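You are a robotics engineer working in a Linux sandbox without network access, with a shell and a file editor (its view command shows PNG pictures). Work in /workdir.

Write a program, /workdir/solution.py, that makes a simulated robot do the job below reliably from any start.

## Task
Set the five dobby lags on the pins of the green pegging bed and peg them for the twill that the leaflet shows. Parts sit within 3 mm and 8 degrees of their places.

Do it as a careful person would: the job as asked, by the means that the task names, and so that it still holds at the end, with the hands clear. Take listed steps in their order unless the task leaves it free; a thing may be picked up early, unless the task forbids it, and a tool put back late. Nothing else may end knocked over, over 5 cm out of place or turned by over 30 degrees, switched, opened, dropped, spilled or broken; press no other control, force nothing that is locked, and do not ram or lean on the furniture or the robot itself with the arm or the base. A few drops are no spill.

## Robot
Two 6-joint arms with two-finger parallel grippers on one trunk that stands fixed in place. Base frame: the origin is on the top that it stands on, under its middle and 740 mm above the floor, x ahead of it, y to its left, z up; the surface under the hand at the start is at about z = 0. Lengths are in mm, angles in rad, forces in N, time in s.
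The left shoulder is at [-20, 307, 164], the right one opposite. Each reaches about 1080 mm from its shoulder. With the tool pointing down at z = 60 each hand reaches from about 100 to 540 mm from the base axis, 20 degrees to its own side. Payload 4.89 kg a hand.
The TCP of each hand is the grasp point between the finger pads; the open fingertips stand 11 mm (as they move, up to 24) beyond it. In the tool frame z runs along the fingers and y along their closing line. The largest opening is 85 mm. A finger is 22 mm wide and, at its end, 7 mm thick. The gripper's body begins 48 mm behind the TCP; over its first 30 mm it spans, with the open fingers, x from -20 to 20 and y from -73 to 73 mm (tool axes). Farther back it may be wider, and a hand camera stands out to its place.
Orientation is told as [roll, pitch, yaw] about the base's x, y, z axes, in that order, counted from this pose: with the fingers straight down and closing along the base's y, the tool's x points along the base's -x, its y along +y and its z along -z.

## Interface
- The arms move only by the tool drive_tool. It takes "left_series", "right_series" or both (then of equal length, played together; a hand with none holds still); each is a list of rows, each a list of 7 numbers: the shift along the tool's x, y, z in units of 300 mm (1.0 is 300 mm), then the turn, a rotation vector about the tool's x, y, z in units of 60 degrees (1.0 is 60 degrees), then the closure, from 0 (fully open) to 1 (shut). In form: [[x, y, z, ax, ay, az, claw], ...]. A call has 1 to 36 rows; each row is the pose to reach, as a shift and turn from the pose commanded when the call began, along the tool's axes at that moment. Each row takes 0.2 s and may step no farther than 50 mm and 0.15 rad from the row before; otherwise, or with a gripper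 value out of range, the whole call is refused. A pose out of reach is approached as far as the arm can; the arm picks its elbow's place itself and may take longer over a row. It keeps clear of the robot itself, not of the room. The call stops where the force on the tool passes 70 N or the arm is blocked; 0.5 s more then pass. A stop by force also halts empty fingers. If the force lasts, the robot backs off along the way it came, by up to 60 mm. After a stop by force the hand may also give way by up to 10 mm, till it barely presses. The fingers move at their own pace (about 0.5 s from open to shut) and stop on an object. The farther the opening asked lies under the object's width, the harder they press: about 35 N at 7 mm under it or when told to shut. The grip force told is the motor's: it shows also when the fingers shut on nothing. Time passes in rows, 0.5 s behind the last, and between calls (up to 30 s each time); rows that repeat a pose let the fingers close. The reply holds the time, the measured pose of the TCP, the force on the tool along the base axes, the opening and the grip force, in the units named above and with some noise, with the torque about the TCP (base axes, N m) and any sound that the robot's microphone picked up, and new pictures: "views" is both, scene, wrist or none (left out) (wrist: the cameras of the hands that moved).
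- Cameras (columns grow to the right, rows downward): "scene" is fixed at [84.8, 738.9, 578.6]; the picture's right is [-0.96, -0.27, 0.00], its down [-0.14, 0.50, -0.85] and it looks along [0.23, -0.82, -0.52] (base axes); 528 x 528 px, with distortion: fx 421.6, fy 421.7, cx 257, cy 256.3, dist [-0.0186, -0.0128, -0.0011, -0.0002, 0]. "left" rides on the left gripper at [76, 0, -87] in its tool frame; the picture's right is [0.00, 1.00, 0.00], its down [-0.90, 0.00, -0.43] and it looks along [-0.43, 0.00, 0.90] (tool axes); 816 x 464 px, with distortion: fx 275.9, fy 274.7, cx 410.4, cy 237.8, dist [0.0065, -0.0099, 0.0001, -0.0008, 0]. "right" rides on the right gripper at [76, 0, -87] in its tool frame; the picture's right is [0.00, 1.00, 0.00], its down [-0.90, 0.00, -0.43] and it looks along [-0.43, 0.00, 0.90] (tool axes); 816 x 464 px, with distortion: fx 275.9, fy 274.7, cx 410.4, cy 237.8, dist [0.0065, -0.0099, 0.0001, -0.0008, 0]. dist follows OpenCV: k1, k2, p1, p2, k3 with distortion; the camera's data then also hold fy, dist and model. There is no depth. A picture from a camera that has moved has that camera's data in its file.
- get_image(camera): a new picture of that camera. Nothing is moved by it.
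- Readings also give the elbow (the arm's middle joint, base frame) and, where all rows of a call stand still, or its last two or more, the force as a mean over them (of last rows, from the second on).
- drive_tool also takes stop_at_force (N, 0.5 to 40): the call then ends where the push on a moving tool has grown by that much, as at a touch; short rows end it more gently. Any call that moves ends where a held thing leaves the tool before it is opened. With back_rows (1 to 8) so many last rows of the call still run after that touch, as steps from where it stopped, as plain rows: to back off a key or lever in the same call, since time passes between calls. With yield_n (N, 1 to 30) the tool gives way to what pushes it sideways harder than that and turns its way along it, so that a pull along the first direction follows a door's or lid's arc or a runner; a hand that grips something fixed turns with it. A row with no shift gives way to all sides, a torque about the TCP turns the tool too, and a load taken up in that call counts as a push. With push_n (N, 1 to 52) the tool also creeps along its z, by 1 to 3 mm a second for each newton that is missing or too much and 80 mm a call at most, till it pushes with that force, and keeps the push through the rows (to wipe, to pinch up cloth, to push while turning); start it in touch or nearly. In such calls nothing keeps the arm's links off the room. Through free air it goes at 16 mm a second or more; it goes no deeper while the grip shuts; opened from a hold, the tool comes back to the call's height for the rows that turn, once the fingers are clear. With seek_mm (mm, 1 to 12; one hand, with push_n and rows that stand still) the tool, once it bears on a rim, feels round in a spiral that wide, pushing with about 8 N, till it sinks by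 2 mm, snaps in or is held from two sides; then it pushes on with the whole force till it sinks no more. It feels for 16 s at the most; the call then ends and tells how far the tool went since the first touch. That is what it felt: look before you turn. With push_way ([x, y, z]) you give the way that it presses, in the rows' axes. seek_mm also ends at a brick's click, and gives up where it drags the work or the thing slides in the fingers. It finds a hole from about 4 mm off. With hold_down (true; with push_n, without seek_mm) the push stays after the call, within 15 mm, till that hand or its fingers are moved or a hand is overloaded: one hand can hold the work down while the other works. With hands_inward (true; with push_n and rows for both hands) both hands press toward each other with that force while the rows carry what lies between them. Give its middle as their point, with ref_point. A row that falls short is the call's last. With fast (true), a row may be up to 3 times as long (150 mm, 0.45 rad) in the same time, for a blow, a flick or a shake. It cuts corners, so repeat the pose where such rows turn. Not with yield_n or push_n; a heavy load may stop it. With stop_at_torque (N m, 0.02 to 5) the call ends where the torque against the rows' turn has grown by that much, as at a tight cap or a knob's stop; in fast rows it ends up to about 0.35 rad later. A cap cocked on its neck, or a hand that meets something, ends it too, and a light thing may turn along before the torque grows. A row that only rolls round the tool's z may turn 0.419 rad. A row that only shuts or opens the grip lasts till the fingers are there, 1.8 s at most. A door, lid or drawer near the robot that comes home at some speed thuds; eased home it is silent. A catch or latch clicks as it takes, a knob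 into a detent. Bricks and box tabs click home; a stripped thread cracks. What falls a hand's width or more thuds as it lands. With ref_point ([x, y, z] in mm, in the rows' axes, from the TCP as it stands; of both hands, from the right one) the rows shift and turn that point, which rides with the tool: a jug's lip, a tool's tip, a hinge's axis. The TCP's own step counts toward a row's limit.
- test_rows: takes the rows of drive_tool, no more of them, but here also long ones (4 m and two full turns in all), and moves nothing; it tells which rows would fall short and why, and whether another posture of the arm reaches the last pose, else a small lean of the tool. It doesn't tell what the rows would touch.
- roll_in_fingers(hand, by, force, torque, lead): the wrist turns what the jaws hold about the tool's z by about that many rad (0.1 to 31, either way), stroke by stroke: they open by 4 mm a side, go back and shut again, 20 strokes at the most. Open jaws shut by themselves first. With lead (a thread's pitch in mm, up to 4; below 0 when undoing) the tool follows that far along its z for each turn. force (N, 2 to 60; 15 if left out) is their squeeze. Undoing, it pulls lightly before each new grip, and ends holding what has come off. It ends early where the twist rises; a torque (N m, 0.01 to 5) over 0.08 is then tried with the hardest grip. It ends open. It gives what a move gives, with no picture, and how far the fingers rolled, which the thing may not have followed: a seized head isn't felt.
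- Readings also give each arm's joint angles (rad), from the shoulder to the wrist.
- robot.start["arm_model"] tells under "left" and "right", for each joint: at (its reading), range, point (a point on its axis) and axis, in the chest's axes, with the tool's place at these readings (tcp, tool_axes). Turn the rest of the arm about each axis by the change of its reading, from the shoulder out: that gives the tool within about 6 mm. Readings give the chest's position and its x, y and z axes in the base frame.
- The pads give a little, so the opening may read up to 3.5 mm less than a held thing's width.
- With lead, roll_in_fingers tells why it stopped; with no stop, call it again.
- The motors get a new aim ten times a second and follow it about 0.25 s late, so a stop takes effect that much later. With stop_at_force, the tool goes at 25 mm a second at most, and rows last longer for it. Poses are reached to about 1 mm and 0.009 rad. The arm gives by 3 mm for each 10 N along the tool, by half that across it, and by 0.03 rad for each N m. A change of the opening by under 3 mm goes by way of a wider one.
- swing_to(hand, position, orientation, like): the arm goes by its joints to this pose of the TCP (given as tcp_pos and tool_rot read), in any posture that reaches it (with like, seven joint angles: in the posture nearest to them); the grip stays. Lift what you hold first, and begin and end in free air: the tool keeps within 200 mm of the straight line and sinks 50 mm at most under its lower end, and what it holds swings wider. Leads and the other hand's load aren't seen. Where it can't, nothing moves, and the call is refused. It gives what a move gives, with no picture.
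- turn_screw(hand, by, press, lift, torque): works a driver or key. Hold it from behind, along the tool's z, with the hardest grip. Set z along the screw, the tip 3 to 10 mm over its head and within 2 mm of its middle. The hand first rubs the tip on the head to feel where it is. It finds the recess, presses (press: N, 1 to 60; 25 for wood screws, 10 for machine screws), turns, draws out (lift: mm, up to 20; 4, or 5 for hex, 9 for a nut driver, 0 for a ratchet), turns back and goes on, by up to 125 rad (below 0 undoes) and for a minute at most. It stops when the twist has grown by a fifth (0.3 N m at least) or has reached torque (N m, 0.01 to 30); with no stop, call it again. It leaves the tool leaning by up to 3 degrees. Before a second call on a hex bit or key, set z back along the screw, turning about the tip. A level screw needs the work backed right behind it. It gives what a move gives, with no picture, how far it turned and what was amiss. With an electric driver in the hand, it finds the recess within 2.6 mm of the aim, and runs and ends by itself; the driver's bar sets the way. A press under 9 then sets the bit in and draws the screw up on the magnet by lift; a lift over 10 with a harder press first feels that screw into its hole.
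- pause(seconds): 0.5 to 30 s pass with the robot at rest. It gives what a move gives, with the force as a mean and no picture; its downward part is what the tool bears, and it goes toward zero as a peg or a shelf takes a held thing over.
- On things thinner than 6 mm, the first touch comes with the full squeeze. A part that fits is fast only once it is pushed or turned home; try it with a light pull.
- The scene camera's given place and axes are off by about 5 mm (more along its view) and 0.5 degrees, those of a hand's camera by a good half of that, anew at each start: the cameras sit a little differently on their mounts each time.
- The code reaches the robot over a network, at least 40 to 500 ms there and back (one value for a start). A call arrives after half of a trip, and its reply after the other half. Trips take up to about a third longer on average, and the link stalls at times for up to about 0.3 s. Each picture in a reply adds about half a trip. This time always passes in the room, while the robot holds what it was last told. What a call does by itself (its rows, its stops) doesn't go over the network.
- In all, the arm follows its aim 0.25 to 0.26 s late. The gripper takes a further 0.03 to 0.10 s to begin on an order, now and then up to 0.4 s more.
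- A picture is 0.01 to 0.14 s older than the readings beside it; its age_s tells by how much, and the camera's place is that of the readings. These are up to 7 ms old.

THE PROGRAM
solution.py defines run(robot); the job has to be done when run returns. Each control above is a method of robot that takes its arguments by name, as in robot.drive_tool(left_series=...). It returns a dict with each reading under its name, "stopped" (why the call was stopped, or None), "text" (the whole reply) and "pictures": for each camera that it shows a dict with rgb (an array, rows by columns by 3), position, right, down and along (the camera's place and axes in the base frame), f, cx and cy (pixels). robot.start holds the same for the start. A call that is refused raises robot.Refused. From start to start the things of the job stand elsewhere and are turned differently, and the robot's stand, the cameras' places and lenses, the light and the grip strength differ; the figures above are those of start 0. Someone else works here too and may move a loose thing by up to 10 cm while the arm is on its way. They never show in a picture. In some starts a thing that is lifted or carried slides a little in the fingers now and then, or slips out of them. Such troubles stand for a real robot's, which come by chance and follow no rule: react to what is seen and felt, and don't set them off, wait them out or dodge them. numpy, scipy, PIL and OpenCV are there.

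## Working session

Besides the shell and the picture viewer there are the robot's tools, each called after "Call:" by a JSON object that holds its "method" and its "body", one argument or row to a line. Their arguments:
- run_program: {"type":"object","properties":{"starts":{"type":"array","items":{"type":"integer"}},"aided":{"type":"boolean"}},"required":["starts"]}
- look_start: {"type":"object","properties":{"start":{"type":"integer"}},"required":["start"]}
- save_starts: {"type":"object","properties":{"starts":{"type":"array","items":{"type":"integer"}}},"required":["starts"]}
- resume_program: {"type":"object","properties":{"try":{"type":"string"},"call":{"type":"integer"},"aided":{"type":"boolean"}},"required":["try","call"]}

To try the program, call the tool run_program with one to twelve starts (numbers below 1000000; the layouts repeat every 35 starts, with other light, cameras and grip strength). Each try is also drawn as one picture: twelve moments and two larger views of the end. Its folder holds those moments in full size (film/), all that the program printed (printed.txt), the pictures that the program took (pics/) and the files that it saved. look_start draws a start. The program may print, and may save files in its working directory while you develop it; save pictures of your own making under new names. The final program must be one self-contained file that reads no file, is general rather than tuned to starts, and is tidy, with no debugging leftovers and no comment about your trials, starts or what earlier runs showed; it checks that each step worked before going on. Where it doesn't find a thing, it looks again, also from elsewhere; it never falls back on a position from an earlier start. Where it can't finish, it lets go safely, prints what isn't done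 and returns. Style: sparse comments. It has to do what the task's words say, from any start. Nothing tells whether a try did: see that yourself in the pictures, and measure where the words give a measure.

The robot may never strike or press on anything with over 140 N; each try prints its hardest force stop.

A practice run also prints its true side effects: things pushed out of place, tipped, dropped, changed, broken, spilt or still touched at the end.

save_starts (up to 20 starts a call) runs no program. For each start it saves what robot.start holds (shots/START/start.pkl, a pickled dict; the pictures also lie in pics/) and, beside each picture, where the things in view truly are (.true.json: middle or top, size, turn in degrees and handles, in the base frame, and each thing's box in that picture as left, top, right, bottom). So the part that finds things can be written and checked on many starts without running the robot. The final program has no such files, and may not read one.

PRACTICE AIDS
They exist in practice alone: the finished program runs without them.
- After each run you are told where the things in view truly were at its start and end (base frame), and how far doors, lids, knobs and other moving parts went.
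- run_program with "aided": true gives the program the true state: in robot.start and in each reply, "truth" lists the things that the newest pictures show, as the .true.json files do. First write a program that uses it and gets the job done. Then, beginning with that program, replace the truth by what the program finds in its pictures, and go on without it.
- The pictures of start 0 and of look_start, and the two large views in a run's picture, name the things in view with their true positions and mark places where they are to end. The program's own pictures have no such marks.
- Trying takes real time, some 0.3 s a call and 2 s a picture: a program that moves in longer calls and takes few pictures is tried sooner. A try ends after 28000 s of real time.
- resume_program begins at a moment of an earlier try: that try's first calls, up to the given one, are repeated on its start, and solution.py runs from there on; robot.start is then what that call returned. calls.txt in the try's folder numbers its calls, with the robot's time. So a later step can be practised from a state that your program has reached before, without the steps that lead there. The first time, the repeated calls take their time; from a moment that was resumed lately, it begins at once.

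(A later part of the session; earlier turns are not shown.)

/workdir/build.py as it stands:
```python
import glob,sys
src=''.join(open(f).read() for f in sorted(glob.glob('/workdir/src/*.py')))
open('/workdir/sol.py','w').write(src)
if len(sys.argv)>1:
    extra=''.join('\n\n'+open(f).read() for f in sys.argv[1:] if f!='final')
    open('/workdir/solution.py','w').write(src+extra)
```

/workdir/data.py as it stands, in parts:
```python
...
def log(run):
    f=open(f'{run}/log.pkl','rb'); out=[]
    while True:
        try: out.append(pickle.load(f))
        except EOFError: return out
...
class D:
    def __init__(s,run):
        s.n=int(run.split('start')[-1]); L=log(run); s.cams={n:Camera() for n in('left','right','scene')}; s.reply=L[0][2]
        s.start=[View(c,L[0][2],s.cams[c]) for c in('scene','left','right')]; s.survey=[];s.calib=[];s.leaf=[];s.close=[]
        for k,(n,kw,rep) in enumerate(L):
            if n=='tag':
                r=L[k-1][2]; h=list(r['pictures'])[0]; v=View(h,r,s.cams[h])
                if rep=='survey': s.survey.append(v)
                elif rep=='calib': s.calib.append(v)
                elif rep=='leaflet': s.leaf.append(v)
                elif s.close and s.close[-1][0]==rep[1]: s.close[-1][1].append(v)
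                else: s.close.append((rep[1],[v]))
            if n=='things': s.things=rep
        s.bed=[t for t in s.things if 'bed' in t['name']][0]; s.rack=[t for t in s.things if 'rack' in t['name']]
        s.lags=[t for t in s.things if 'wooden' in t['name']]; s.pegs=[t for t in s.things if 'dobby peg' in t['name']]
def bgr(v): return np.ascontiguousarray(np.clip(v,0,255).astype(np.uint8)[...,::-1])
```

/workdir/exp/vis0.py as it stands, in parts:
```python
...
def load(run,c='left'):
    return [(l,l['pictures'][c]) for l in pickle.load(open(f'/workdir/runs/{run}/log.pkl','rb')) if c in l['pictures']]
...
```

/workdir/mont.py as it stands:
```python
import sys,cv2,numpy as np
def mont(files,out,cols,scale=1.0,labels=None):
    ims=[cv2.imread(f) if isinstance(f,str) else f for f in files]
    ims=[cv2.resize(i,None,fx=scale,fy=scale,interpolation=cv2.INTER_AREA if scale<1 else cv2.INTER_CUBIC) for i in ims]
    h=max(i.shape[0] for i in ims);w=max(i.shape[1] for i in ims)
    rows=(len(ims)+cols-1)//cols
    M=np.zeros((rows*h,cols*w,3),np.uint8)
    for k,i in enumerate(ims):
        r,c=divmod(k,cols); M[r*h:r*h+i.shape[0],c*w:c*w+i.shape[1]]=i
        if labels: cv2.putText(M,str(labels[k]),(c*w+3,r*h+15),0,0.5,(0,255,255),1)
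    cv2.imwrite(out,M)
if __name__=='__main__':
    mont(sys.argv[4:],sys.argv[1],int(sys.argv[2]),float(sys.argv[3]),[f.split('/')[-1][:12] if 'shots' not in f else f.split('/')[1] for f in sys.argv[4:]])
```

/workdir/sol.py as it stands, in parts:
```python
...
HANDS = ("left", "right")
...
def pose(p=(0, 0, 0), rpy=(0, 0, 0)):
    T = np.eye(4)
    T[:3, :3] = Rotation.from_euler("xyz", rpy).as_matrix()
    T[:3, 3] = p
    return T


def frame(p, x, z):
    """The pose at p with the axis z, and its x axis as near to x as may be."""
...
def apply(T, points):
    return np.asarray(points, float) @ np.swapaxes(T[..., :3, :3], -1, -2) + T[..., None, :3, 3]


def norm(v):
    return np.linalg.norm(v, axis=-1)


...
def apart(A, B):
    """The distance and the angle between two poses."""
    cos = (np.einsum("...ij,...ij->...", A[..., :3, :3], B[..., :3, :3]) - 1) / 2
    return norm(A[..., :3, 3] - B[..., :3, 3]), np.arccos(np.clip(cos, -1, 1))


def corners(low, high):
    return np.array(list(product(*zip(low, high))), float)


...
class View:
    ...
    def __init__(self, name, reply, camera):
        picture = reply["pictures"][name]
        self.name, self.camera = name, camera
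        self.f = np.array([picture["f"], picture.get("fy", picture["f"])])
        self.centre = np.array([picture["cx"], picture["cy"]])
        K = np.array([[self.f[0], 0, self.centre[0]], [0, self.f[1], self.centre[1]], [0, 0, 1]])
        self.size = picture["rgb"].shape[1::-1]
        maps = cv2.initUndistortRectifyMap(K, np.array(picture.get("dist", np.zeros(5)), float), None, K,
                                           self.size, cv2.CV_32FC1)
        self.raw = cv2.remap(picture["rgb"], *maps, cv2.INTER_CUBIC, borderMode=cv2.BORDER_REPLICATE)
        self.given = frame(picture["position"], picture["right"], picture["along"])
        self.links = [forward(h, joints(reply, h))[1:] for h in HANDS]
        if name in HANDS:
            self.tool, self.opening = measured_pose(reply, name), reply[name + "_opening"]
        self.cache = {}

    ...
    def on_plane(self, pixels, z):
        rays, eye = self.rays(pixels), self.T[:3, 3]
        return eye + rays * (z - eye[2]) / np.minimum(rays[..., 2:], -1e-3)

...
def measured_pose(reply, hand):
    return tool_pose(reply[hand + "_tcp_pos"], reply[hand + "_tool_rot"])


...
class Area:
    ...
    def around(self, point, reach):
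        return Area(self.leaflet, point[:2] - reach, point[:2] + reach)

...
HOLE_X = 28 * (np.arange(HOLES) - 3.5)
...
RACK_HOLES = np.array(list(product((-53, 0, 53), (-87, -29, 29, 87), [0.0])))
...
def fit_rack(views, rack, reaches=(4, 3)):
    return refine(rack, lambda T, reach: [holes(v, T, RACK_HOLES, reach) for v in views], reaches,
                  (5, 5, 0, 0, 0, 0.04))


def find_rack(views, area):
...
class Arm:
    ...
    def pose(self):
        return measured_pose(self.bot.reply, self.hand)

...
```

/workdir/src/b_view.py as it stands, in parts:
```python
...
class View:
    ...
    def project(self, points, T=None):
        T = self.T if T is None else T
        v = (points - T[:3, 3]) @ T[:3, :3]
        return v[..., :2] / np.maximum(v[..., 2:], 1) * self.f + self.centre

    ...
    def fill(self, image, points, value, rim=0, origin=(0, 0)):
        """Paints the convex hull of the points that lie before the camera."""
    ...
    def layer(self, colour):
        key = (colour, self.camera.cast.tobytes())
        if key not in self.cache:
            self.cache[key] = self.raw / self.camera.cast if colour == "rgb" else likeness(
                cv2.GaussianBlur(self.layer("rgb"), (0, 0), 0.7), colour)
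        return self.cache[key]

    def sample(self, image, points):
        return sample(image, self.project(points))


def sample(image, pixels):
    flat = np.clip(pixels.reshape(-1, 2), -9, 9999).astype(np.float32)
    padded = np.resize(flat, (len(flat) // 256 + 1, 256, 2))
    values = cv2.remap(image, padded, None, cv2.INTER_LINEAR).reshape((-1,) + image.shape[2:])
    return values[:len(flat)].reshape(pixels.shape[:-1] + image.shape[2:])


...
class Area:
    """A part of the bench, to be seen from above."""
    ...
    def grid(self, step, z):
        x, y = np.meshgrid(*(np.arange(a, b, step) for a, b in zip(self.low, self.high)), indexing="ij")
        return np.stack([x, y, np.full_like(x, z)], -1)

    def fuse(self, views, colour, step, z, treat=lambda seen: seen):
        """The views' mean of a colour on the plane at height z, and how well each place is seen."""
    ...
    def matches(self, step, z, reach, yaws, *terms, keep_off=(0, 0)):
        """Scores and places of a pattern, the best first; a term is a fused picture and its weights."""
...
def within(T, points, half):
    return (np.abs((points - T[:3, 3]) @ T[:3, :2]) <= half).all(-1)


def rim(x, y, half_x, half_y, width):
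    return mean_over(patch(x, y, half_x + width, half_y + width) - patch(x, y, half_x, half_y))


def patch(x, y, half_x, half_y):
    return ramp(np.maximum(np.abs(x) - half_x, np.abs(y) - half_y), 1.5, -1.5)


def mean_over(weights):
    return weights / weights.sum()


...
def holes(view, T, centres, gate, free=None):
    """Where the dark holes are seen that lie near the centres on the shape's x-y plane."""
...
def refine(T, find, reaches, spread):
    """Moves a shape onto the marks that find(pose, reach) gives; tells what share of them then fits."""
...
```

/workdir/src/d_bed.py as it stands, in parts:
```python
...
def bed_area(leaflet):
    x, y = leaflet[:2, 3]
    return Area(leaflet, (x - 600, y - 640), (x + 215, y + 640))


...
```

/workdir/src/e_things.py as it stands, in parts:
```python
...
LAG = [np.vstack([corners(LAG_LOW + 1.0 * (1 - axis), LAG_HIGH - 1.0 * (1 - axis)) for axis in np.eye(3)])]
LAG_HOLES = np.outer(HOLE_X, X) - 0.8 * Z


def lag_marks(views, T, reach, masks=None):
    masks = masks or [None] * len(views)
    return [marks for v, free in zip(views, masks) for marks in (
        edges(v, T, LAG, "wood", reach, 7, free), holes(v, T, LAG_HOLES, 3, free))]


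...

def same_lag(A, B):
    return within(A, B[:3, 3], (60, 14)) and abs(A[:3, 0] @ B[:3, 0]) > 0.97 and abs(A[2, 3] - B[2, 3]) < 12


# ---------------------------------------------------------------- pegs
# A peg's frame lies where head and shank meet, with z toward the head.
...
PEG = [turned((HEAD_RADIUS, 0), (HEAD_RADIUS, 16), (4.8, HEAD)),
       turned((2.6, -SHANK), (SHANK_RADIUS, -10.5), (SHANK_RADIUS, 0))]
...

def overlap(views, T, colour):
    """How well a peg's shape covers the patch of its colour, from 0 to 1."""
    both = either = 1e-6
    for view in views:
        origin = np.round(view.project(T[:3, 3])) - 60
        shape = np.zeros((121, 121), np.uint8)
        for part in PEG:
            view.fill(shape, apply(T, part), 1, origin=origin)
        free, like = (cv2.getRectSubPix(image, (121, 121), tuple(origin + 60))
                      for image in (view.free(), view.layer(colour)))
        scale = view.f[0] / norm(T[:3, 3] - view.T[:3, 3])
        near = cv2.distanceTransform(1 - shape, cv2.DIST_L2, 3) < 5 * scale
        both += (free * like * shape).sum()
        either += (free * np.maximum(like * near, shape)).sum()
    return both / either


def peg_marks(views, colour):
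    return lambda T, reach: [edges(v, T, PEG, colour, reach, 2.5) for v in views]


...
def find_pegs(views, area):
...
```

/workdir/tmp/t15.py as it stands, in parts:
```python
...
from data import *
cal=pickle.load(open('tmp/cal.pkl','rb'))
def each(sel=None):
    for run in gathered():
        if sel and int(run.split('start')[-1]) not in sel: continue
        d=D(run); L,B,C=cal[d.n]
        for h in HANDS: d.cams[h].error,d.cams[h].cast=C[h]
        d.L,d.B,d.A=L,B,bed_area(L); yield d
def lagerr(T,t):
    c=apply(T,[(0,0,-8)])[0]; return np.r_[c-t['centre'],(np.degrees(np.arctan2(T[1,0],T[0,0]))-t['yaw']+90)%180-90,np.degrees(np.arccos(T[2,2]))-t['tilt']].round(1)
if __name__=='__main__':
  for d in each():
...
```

View /workdir/tmp/m.png

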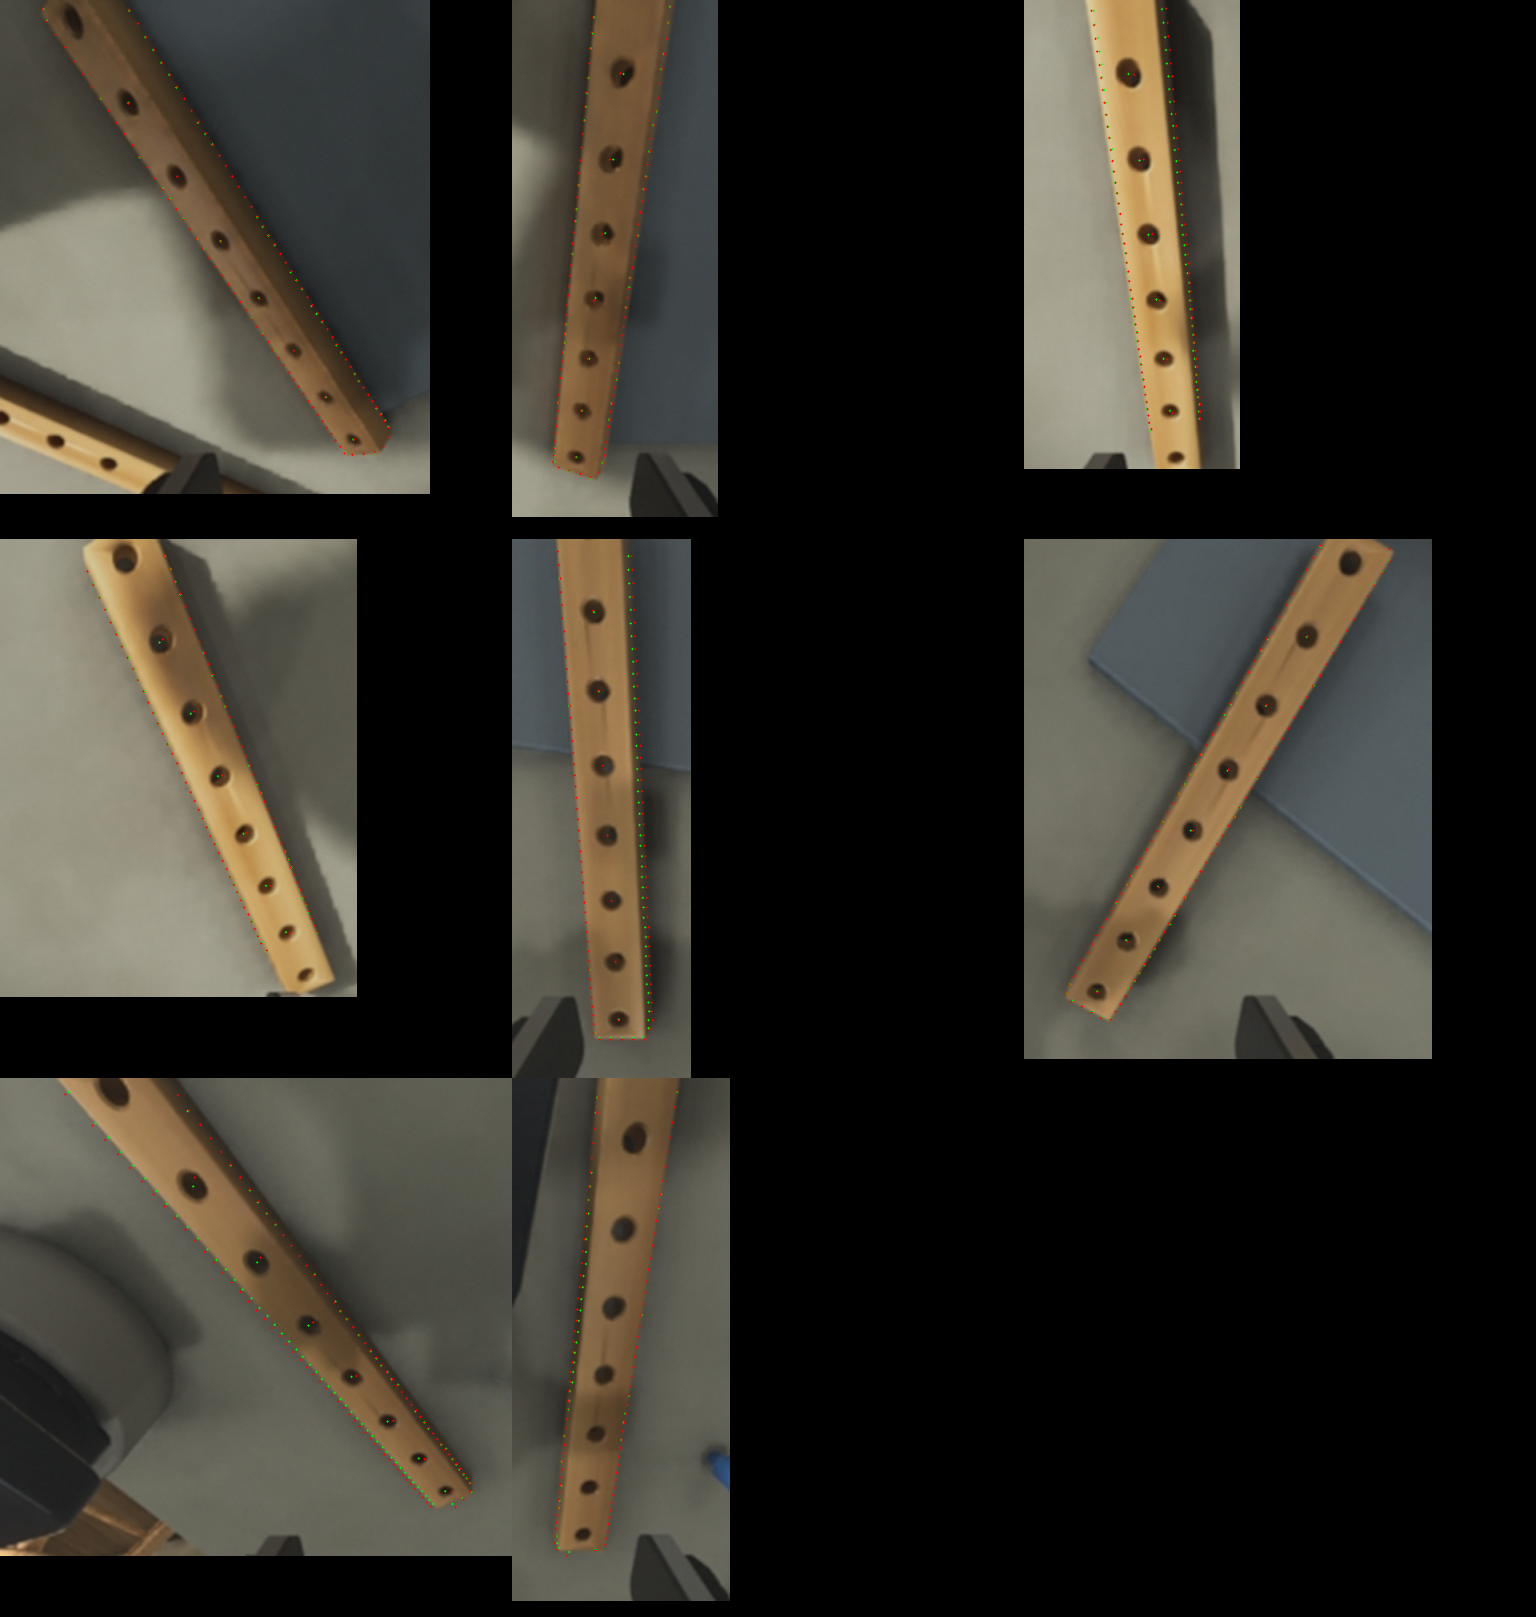

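```bash
cd /workdir && python3 - <<'E'
import re
s=open('src/b_view.py').read()
s+='''

def overlap(views, T, parts, colour):
    """How well a shape covers the patch of its colour, from 0 to 1."""
    both = either = 1e-6
    for view in views:
        margin = 5 * view.f[0] / norm(T[:3, 3] - view.T[:3, 3])
        pixels = view.project(apply(T, np.vstack(parts)))
        low, high = np.clip([pixels.min(0) - margin, pixels.max(0) + margin], 0, view.size).astype(int)
        if (high > low).all():
            crop = np.s_[low[1]:high[1], low[0]:high[0]]
            free, like = view.free()[crop], view.layer(colour)[crop]
            shape = np.zeros(free.shape, np.uint8)
            for part in parts:
                view.fill(shape, apply(T, part), 1, origin=low)
            near = cv2.distanceTransform(1 - shape, cv2.DIST_L2, 3) < margin
            both += (free * like * shape).sum()
            either += (free * np.maximum(like * near, shape)).sum()
    return both / (either + 5)
'''
open('src/b_view.py','w').write(s)
s=open('src/d_bed.py').read()
s=s.replace("return Area(leaflet, (x - 600, y - 640), (x + 215, y + 640))","return Area(leaflet, (max(x - 580, -25), y - 680), (x + 215, y + 640))")
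open('src/d_bed.py','w').write(s)
s=open('src/e_things.py').read()
a=s.index('def lag_marks'); b=s.index('def same_lag')
s=s[:a]+'''def lag_holes(views):
    return lambda T, reach: [holes(v, T, LAG_HOLES, reach) for v in views]


def fit_lag(views, guess):
    """The pose of the lag near the guess and how well it fits: its holes give its line, its outline the rest."""
    def cover(T):
        return overlap(views, T, LAG, "wood")

    spread = (8, 8, 8, 0, 0.08, 0.08)
    T = refine(frame(guess[:3, 3], guess[:3, 0], np.cross(guess[:3, 0], np.cross(Z, guess[:3, 0]))),
               lag_holes(views), (10, 6, 3), spread)[0]
    T = max((T @ pose((28 * k, 0, 0)) for k in (0, -1, 1, -2, 2)),
            key=lambda U: cover(U) - 1e-4 * norm(U[:3, 3] - guess[:3, 3]))
    T, fits = refine(T, lag_holes(views), (4, 3), spread)
    if fits > 0.4:
        roll = max(np.arange(-0.75, 0.76, 0.05), key=lambda roll: cover(T @ pose(rpy=(roll, 0, 0))) - 0.02 * abs(roll))
        T = T @ pose(rpy=(roll, 0, 0))
        return T, cover(T), fits
    return T, 0, fits


def find_lags(views, area, bed, seated):
    """Lags in the area, but for those in seated."""
    wood, seen = area.fuse(views, "wood", 3, 17)
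    points = area.grid(3, 17)
    for T, half in [(bed @ pose((0, -98, 0)), (110, 11))] + [(T, (112, 16)) for T in seated]:
        wood[within(T, points, half)] = 0

    def bar(x, y):
        return mean_over(patch(x, y, 106, 9)) - 0.4 * rim(x, y, 112, 16, 7)

    found = []
    for score, guess in area.matches(3, 20, 123, np.radians(np.arange(0, 180, 3)),
                                     (wood + np.float32(0.3) * (seen < 0.01), bar), keep_off=(190, 17)):
        if score < 0.42:
            return found
        T, fits, h = fit_lag([v for v in views if v.sample(v.free(area.leaflet), apply(guess, LAG_HOLES)).sum() > 2]
                          or views, guess)
        print('    cand', round(score,2), T[:3,3].round(), round(fits,2), round(h,2)) if fits<.75 else 0
        if fits > 0.6 and 10 < T[2, 3] < 70 and not any(same_lag(T, U) for U in found + seated):
            found.append(T)


'''+s[b:]
a=s.index('def overlap'); b=s.index('def peg_marks')
s=s[:a]+s[b:]
s=s.replace("overlap(views, T, colour)","overlap(views, T, PEG, colour)")
open('src/e_things.py','w').write(s)
E
python3 build.py; cat > tmp/t17.py <<'E'
import sys,time; sys.path.insert(0,'.'); sys.path.insert(0,'tmp')
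from t15 import *
np.set_printoptions(suppress=True,linewidth=200)
for d in each():
    t=time.time(); lags=find_lags(d.survey,d.A,d.B,[]); t1=time.time()-t
    E=np.array([min((lagerr(T,x) for T in lags),key=lambda e:norm(e[:2])) for x in d.lags])
    print(d.n,'lags',len(lags),np.abs(E).max(0),E[:,4],round(t1,1),'close',[(lagerr(T,x),round(float(f),2),round(float(h),2)) for x,V in d.close if 'lag' in x['name'] for T,f,h in [fit_lag(V,min(lags,key=lambda T:norm(T[:2,3]-x['centre'][:2])))]])
E
python3 tmp/t17.py | sed 's/array//g'
```

```text
    cand 0.51 [290. 150.  26.] 0 0.16
    cand 0.45 [492. 262.  25.] 0.68 0.7
0 lags 5 [1.  1.4 0.4 0.4 2.9] [2.9 0.  2.9 0.2 1.4] 5.4 close [(([-0.9, -0.4, -0.4,  0.2,  2.4]), 0.94, 0.9), (([-1.3, -0.8,  0.4, -0.2,  1.3]), 0.93, 0.9)]
    cand 0.44 [372. 148.  28.] 0 0.18
    cand 0.43 [334. 238.  21.] 0 0.19
    cand 0.42 [318. 155.  21.] 0 0.17
1 lags 5 [1.  0.8 0.6 0.5 8.6] [-2.5  0.2  5.7  8.6  8.6] 7.5 close [(([ 0. ,  0.3, -0.3, -0.5,  1.4]), 0.94, 0.9), (([ 0.6,  0.6, -1.3,  0.3,  0.7]), 0.93, 0.9)]
    cand 0.45 [283. 269.  26.] 0 0.22
    cand 0.42 [350. 249.  22.] 0 0.16
5 lags 5 [1.5 0.8 0.6 0.6 2.9] [-0.4  2.9  2.9  2.9  2.9] 6.5 close [(([-0.3, -0.4, -0.9,  0.4,  3.3]), 0.93, 0.91), (([-1. ,  0.1, -1. ,  0.3,  2.9]), 0.91, 0.88)]
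    cand 0.43 [427. 269.  28.] 0 0.18
    cand 0.43 [367. 271.  27.] 0 0.17
    cand 0.42 [310. 274.  28.] 0 0.16
6 lags 5 [1.9 0.1 1.4 0.5 8.6] [ 8.6  0.   5.7  8.6 -8.5] 6.9 close [(([-0.4,  0.1, -1.3, -0.6, -2. ]), 0.91, 0.91), (([-0.4,  0.2, -0.5,  0.1,  0.1]), 0.89, 0.91)]
    cand 0.45 [395. 457.  26.] 0 0.22
8 lags 5 [2.5 0.3 1.2 0.3 8.6] [2.9 5.7 5.7 8.6 0.8] 6.3 close [(([-0.4,  0.5, -0.9,  0.3, -4.3]), 0.94, 0.91), (([-0.1,  0.1, -1.7, -0.1,  2.9]), 0.91, 0.91)]
    cand 0.45 [390. 275.  20.] 0 0.18
    cand 0.43 [529. 331.  34.] 0 0.17
11 lags 5 [ 0.5  0.5  0.8  0.5 12.8] [-12.8   5.7   5.7   2.9   5.7] 5.5 close [(([ 0.1, -0.2,  0. , -0.1, -9.9]), 0.92, 0.87), (([-0.2,  0.3, -0.6,  0.4,  5.7]), 0.9, 0.9)]
    cand 0.5 [452. 275.  25.] 0 0.27
12 lags 5 [0.6 1.1 1.6 0.5 5.7] [-2.4  5.7  2.9  2.9  5.7] 6.2 close [(([-0.2,  0.5, -1.1, -0.5, -1.9]), 0.92, 0.9), (([ 0.1, -0.1, -0.6,  0.3,  0. ]), 0.94, 0.91)]
    cand 0.48 [266. 225.  26.] 0 0.32
    cand 0.45 [266. 228.  27.] 0.7 0.69
    cand 0.44 [387. 185.  29.] 0 0.15
    cand 0.43 [450. 167.  20.] 0 0.16
18 lags 5 [1.6 1.3 0.5 0.5 8.6] [8.6 0.8 2.9 5.7 8.6] 7.0 close [(([-0.7, -0.2, -1. , -0.2,  1.1]), 0.93, 0.9), (([-0.4, -0.6, -0.4, -0.6,  0.1]), 0.88, 0.9)]
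    cand 0.44 [441. 114.  25.] 0 0.21
19 lags 5 [1.9 0.6 0.3 0.4 8.6] [8.6 2.9 2.9 5.7 8.6] 5.7 close [(([-0.1, -0. , -0.6,  0.5,  2.9]), 0.9, 0.91), (([-0.4,  0.6, -1.1,  0.3,  0.3]), 0.94, 0.91)]
    cand 0.49 [183. 393.  17.] 0 0.21
    cand 0.44 [187. 371.  26.] 0 0.23
25 lags 5 [ 2.6  0.6  0.8  0.5 14.3] [14.3  8.6  2.9  5.7 11.5] 4.4 close [(([ 0.1,  0. , -0. ,  0.3,  2.9]), 0.91, 0.9), (([ 0.3,  0.3, -1. ,  0. ,  5.7]), 0.91, 0.9)]
    cand 0.43 [266. 166.  11.] 0 0.16
28 lags 5 [1.6 2.  1.  0.4 8.6] [-0.2  2.9  0.1  2.9  8.6] 5.1 close [(([-0.9, -0.4, -0.6, -0.5,  2.1]), 0.91, 0.9), (([-0.8,  0.1,  1. ,  0.1,  2.3]), 0.93, 0.9)]
    cand 0.46 [310. 307.  24.] 0 0.2
    cand 0.46 [245. 288.  29.] 0 0.21
    cand 0.45 [183. 283.  32.] 0 0.19
30 lags 6 [1.8 1.  1.2 0.4 5.7] [5.7 2.9 2.9 2.9 5.7] 6.7 close [(([-0.7, -0.5, -0.7,  0.2,  2.9]), 0.91, 0.91), (([-1.3, -0.3, -1. ,  0.3,  2.9]), 0.92, 0.91)]
    cand 0.5 [435. 431.  26.] 0 0.25
    cand 0.49 [438. 487.  26.] 0 0.23
    cand 0.43 [332. 437.  27.] 0 0.21
    cand 0.43 [386. 432.  30.] 0 0.18
34 lags 5 [1.9 0.5 1.  0.4 8.6] [-7.2  5.7  0.2  5.7  8.6] 5.8 close [(([-0.9,  1. , -1.3, -0. , -7.3]), 0.9, 0.9), (([-0.3, -0.2, -0.4, -0.2,  0. ]), 0.9, 0.9)]
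```

```bash
cd /workdir && python3 - <<'E'
s=open('src/e_things.py').read()
a=s.index('def fit_lag'); b=s.index('# ---------------------------------------------------------------- pegs')
s=s[:a]+'''def fit_lag(views, guess):
    """The pose of the lag near the guess and how well it fits: its holes give its line, its outline the rest."""
    def cover(T):
        return overlap(views, T, LAG, "wood")

    def rolled(T, rolls):
        return max((T @ pose(rpy=(roll, 0, 0)) for roll in rolls), key=cover)

    spread, along = (8, 8, 8, 0, 0.08, 0.08), guess[:3, 0]
    level = frame(guess[:3, 3], along, np.cross(along, np.cross(Z, along)))
    T = refine(level, lag_holes(views), (10, 6, 3), spread)[0]
    T = max((T @ pose((28 * k, 0, 0)) for k in range(-3, 4)),
            key=lambda U: cover(U) - 1e-4 * norm(U[:3, 3] - guess[:3, 3]))
    T, fits = refine(T, lag_holes(views), (4, 3), spread)
    if fits < 0.4:
        return guess, 0
    turned = rolled(T, np.arange(-0.7, 0.71, 0.07))
    T = turned if apart(T, turned)[1] > 0.27 else T
    return T, cover(T)


def find_lags(views, area, bed, seated):
    """The poses of the lags in the area, but for those in seated."""
    wood, seen = area.fuse(views, "wood", 3, 17)
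    points = area.grid(3, 17)
    for T, half in [(bed @ pose((0, -98, 0)), (110, 11))] + [(T, (112, 16)) for T in seated]:
        wood[within(T, points, half)] = 0

    def bar(x, y):
        return mean_over(patch(x, y, 106, 9)) - 0.4 * rim(x, y, 112, 16, 7)

    found = []
    for score, guess in area.matches(3, 20, 123, np.radians(np.arange(0, 180, 3)),
                                     (wood + np.float32(0.3) * (seen < 0.01), bar), keep_off=(190, 17)):
        if score < 0.42:
            return found
        if wood[within(guess, points, (106, 9))].mean() > 0.3:
            seeing = [v for v in views if v.sample(v.free(area.leaflet), apply(guess, LAG_HOLES)).sum() > 2]
            T, fits = fit_lag(seeing or views, guess)
            if fits > 0.65 and 10 < T[2, 3] < 70 and not any(same_lag(T, U) for U in found + seated):
                found.append(T)
                wood[within(T, points, (114, 20))] = 0


def same_lag(A, B):
    return within(A, B[:3, 3], (200, 14)) and abs(A[:3, 0] @ B[:3, 0]) > 0.99 and abs(A[2, 3] - B[2, 3]) < 12


'''+s[b:]
s=s.replace("LAG_HOLES = np.outer(HOLE_X, X) - 0.8 * Z","LAG_HOLES = np.outer(HOLE_X, X) - 1.3 * Z")
open('src/e_things.py','w').write(s)
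E
python3 build.py; cat > tmp/t18.py <<'E'
import sys,time; sys.path.insert(0,'.'); sys.path.insert(0,'tmp')
from t15 import *
np.set_printoptions(suppress=True,linewidth=200)
def pegerr(T,t):
    c=apply(T,[(0,0,2.5)])[0]; return np.r_[c-t['centre'],np.degrees(np.arccos(np.clip(T[2,2],-1,1)))-t['tilt']].round(1)
if __name__=='__main__':
  for d in each([int(a) for a in sys.argv[1:]]):
    t=time.time(); lags=find_lags(d.survey,d.A,d.B,[]); t0=time.time()-t
    t=time.time(); pegs=find_pegs(d.survey,d.A); t1=time.time()-t
    E=np.array([min((pegerr(p.T,x) for p in pegs if p.colour in x['name']),key=lambda e:norm(e[:2])) for x in d.pegs])
    extra=[(p.colour,p.T[:3,3].round()) for p in pegs if min(norm(pegerr(p.T,x)[:3]) for x in d.pegs)>6]
    print(d.n,'lags',len(lags),round(t0,1),'pegs',len(pegs),len(d.pegs),round(t1,1),'bad',[(x['centre'],x['tilt'],e) for x,e in zip(d.pegs,E) if norm(e[:3])>3 or abs(e[3])>12],'extra',extra,'mean',np.median(E,0))
    out=[]
    for x,V in d.close:
        if 'peg' in x['name']:
            t=time.time(); P=find_pegs(V,d.A.around(np.array(x['centre']),70))
            out.append((x['tilt'],min((pegerr(p.T,x) for p in P),key=lambda e:norm(e[:2])) if P else None,len(P),sum(norm(np.subtract(y['centre'],x['centre'])[:2])<70 for y in d.pegs),round(time.time()-t,1)))
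    print('     ',out)
E
python3 tmp/t18.py | sed 's/array//g;s/np.int64//g'
```

```text
0 lags 5 5.1 pegs 12 10 3.1 bad [] extra [('blue', ([ 411., -266.,    9.])), ('blue', ([ 476., -160.,   14.]))] mean [-0.55 -0.15 -1.    0.  ]
      [(90, ([-0.6, -0.2,  0.2,  0. ]), 4, (3), 1.1), (0, ([-0.3,  0.2, -0.6,  0. ]), 2, (1), 1.0), (0, ([-0.2,  0.2, -0.8,  0. ]), 1, (1), 0.8)]
1 lags 5 6.3 pegs 12 12 3.0 bad [] extra [] mean [ 0.5   0.75 -0.8   0.  ]
      [(90, ([ 0.3,  0.9, -0.5,  0. ]), 2, (1), 0.4), (0, ([ 0.3,  0.5, -0.6,  0. ]), 3, (2), 0.7), (0, ([-0.1,  0.7, -1.1,  0. ]), 2, (1), 0.5)]
5 lags 5 4.6 pegs 12 12 2.9 bad [([492.0, -542.0, 16.0], 0, ([-0.6, -1.3, -3.1,  0. ])), ([428.0, -379.0, 25.0], 0, ([ -0.9,  -0.1,   7.2, 180. ]))] extra [('blue', ([ 427., -379.,   35.]))] mean [-0.8  -0.65 -1.1   0.  ]
      [(90, ([-0.6,  0.1,  0. ,  0. ]), 3, (2), 0.8), (90, ([-0.3, -0.1,  0.5,  0. ]), 3, (3), 0.7), (0, ([ 0.2,  0.2, -0.6,  0. ]), 2, (2), 0.7)]
6 lags 5 6.2 pegs 12 11 3.8 bad [([232.0, -184.0, 16.0], 0, ([ -0.7,   0.3,  11.6, 180. ]))] extra [('blue', ([ 231., -184.,   30.])), ('blue', ([180.,  79.,  12.]))] mean [-0.9  0.1 -0.4  0. ]
      [(90, ([-0.3, -0. , -0.4,  0. ]), 2, (1), 0.8), (90, ([-0.2,  0.6, -0.2,  0. ]), 4, (4), 1.1), (90, ([-0. ,  0.2, -0.7,  0. ]), 2, (2), 0.8)]
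8 lags 5 5.4 pegs 12 10 4.6 bad [([416.0, -249.0, 16.0], 0, ([ -0.9,   0.4,   9.3, 180. ]))] extra [('blue', ([ 385., -149.,   23.])), ('blue', ([ 205., -192.,   13.])), ('red', ([ 415., -249.,   28.]))] mean [-0.65 -0.15 -0.5   0.  ]
      [(90, ([-0.2, -0.1, -0.1,  0. ]), 1, (1), 0.6), (0, ([-0.3, -0.1, -1. ,  0. ]), 3, (2), 0.9), (0, ([-0.4, -0. , -0.9,  0. ]), 2, (2), 0.7)]
11 lags 5 5.7 pegs 12 10 3.8 bad [([230.0, -369.0, 16.0], 0, ([ -0.3,   0.7,  11.6, 180. ]))] extra [('blue', ([ 229., -414.,   13.])), ('blue', ([ 230., -368.,   30.])), ('blue', ([ 497., -116.,   13.]))] mean [-0.4   0.05 -0.65  0.  ]
      [(0, ([-0.1,  0.1, -0.1,  0. ]), 3, (2), 0.6), (0, ([ 0. ,  0.2, -0.3,  0. ]), 1, (1), 0.3), (0, ([ 0.1,  0. , -0.5,  0. ]), 2, (2), 0.5)]
12 lags 5 4.1 pegs 12 10 3.1 bad [] extra [('blue', ([ 249., -239.,   22.])), ('blue', ([ 210., -100.,   12.]))] mean [ 0.65  0.2  -0.4   0.  ]
      [(110, ([-0.3, -0.6, -1.2,  0.7]), 2, (2), 0.7), (90, ([-0.2, -0.2,  2.2, 11. ]), 2, (2), 0.7), (0, ([-0.4,  0.3, -0.1,  0. ]), 2, (2), 0.9)]
18 lags 5 5.8 pegs 12 12 3.0 bad [] extra [] mean [-0.6 -0.3  0.2  0. ]
      [(112, ([ 0.2, -0. , -0.7,  0.3]), 1, (1), 0.7), (90, ([-0.6,  0.4, -0.2,  0. ]), 3, (2), 1.0), (0, ([-0.3, -0.1, -1.1,  0. ]), 2, (2), 0.7)]
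19 lags 5 6.4 pegs 12 12 3.4 bad [] extra [] mean [-0.2   0.   -0.75  0.  ]
      [(112, ([ 0. , -0.2,  0.2,  1.6]), 3, (2), 1.1), (90, ([ 0.2, -0.1,  0.5,  0. ]), 2, (1), 0.8), (90, ([-0.2, -0.1,  0.3,  0. ]), 4, (2), 1.2)]
25 lags 5 5.7 pegs 12 12 3.9 bad [([73.0, -191.0, 16.0], 0, ([  5.7,  -1.5,  14.7, 132.5])), ([75.0, -216.0, 16.0], 180, ([  -9.7,    2.3,   -5.1, -127.1]))] extra [('blue', ([  80., -193.,   32.])), ('blue', ([  63., -213.,    9.]))] mean [-0.7   0.15 -0.45  0.  ]
      [(0, ([ 0.4,  0.4, -0.5,  0. ]), 2, (2), 0.7), (0, ([ 1.1, -0.2,  0.6,  0. ]), 3, (2), 0.9)]
28 lags 5 6.1 pegs 12 10 3.1 bad [([371.0, -508.0, 16.0], 0, ([-1.5, -1. , -4.5,  0. ])), ([232.0, -471.0, 16.0], 0, ([-1.8, -0.6, -3.1,  0. ])), ([198.0, -463.0, 16.0], 0, ([-2. , -0.1, -3. ,  0. ])), ([466.0, -516.0, 16.0], 0, ([-1.2, -0.3, -3.2,  0. ]))] extra [('blue', ([ 214., -391.,   26.])), ('blue', ([ 558., -345.,   14.]))] mean [-1.4 -0.3 -1.1  0. ]
      [(0, ([-0.3, -0.1, -1.4,  0. ]), 1, (1), 0.6), (0, ([-0.5,  0. , -1.9,  0. ]), 1, (1), 0.6), (0, ([-0.1,  0.1, -1.2,  0. ]), 3, (3), 0.9)]
30 lags 5 5.4 pegs 12 12 3.8 bad [([411.0, -389.0, 16.0], 0, ([ -0.6,  -0.1,   9.6, 180. ]))] extra [('blue', ([ 410., -389.,   28.]))] mean [-0.9   0.05  0.1   0.  ]
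      [(0, ([-0.7,  0.2, -1. ,  0. ]), 2, (2), 0.7), (0, ([-0.2,  0.1, -1.1,  0. ]), 2, (1), 0.7), (0, ([-1. ,  0.3, -0.4,  0. ]), 2, (2), 0.7)]
34 lags 5 5.6 pegs 12 12 4.8 bad [] extra [] mean [-0.5   0.55 -0.3   0.  ]
      [(0, ([-0.3,  0.2, -1.3,  0. ]), 2, (2), 0.7), (0, ([-0.3,  0.5, -1. ,  0. ]), 2, (2), 0.7), (0, ([-0.4,  0.2, -1.2,  0. ]), 3, (3), 0.8)]
```

```bash
cd /workdir && python3 - <<'E'
import sys; sys.path.insert(0,'.')
from data import *
L=pickle.load(open('runs/006_start0/log.pkl','rb'))
print(type(L),len(L),type(L[0]))
ims=[]
for k,e in enumerate(L):
    r=e[-1] if isinstance(e,tuple) else e
    if isinstance(r,dict) and r.get('pictures') and k in (5,7,9,11,21,23,25,27,29):
        for h in r['pictures']:
            if h in HANDS and h+'_opening' in r: print(k,h,r[h+'_opening'],r[h+'_tcp_pos'])
d=D('runs/010_start11'); cal=pickle.load(open('tmp/cal.pkl','rb'))[11]
v=d.leaf[0]; v.camera.error=cal[2]['left'][0]
for x in (11,7):
  ys,zs=np.meshgrid(np.arange(30,90,.125),np.arange(20,-50,-.125))
  P=np.stack([np.full_like(ys,x),ys,zs],-1); im=bgr(np.clip(v.sample(v.raw,apply(v.tool,P.reshape(-1,3)).reshape(P.shape))*2.0,0,255))
  for y in range(30,90,10): cv2.line(im,((y-30)*8,0),((y-30)*8,559),(0,255,255),1); cv2.putText(im,str(y),((y-30)*8+2,12),0,.4,(0,0,255))
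  for z in range(20,-50,-10): cv2.line(im,(0,(20-z)*8),(479,(20-z)*8),(0,255,255),1); cv2.putText(im,str(z),(2,(20-z)*8-2),0,.4,(0,0,255))
  ims.append(im)
mont(ims,'tmp/m.png',2)
E
```

```text
<class 'list'> 79 <class 'dict'>
9 left 42.5 [301.5, -125.4, 110.3]
11 left 42.5 [349.2, -169.7, 130.9]
21 left 23.8 [350.5, -125.1, 43.5]
25 left 23.8 [351.3, -126.1, 43.4]
29 left 23.8 [350.4, -125.0, 43.8]
```

View /workdir/tmp/m.png

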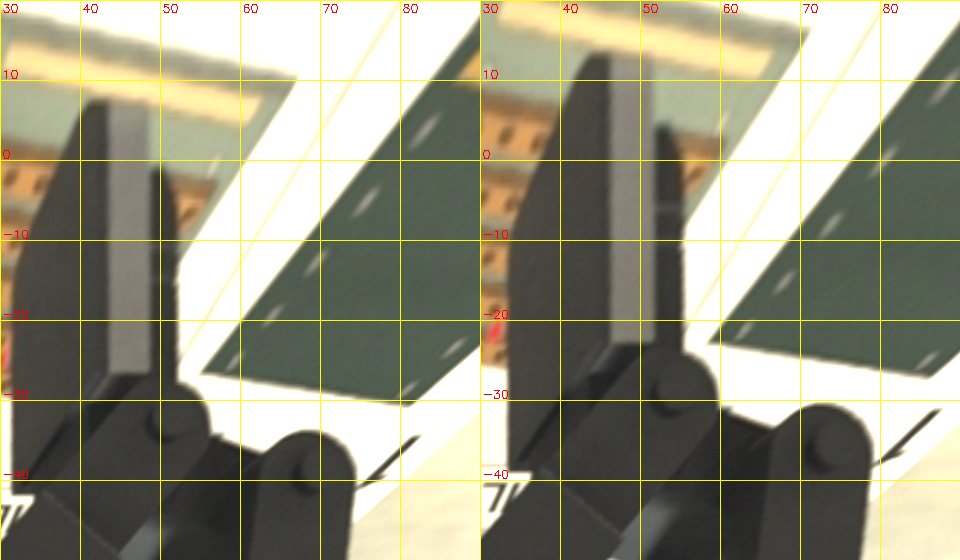

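```bash
cd /workdir && cat > tmp/t19.py <<'E'
import sys,time; sys.path.insert(0,'.'); sys.path.insert(0,'tmp')
from t15 import *
np.set_printoptions(suppress=True,linewidth=200)
ims=[]
for d in each([11,19,6]):
    rack=find_rack(d.survey,d.A); V=[v for x,W in d.close if 'peg' in x['name'] for v in W]+d.survey
    rack,f=fit_rack(V,rack,(4,3,3))
    M=[holes(v,rack,RACK_HOLES,3) for v in V]; P=[];Q=[]
    for m in M:
        if len(m.points): P+=list(m.points[::2]); Q+=list(apply(np.linalg.inv(rack),m.view.on_plane(m.pixels[::2],23)))
    P,Q=np.array(P),np.array(Q)
    print(d.n,f,[np.median(Q[P[:,0]==x,0]).round(1) for x in(-53,0,53)],[np.median(Q[P[:,1]==y,1]).round(1) for y in(-87,-29,29,87)],rack[:2,3],d.rack)
    xs,ys=np.meshgrid(np.arange(-110,110,.4),np.arange(-140,140,.4)); G=np.stack([xs,ys,0*xs],-1)
    v=min(d.survey,key=lambda v:norm(v.T[:2,3]-rack[:2,3]))
    im=bgr(v.sample(v.raw,apply(rack,G.reshape(-1,3)).reshape(G.shape))*1.6)
    for y in (-87,-29,29,87): cv2.rectangle(im,(int((110-78)/.4),int((140+y-10.5)/.4)),(int((110+78)/.4),int((140+y+10.5)/.4)),(0,255,255),1)
    pts=(apply(np.linalg.inv(rack),v.on_plane(v.project(apply(rack,corners((-95,-125,-15),(95,125,-15))[[0,2,6,4]])),24))[:,:2]+(110,140))/.4
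    cv2.polylines(im,[pts.astype(np.int32)],True,(0,0,255),1); ims.append(im)
mont(ims,'tmp/m.png',3,0.9)
E
python3 tmp/t19.py
```

```text
6 0.3939393939393939 [np.float64(-55.8), np.float64(-1.0), np.float64(54.0)] [np.float64(-90.3), np.float64(-30.4), np.float64(29.7), np.float64(89.5)] [ 363.78826558 -299.01348223] []
11 0.36507936507936506 [np.float64(-54.7), np.float64(0.2), np.float64(55.3)] [np.float64(-90.0), np.float64(-29.6), np.float64(30.4), np.float64(90.7)] [ 364.82960406 -300.2521056 ] []
19 0.3471502590673575 [np.float64(-54.4), np.float64(0.5), np.float64(55.4)] [np.float64(-90.3), np.float64(-30.2), np.float64(29.9), np.float64(89.8)] [ 365.8250145  -382.92901211] [{'name': 'peg rack', 'centre': [366.0, -383.0, 12.0], 'size': [190.0, 250.0, 24.0], 'yaw': -88.0, 'tilt': 0, 'foot_top_z': [0.0, 24.0]}]
```

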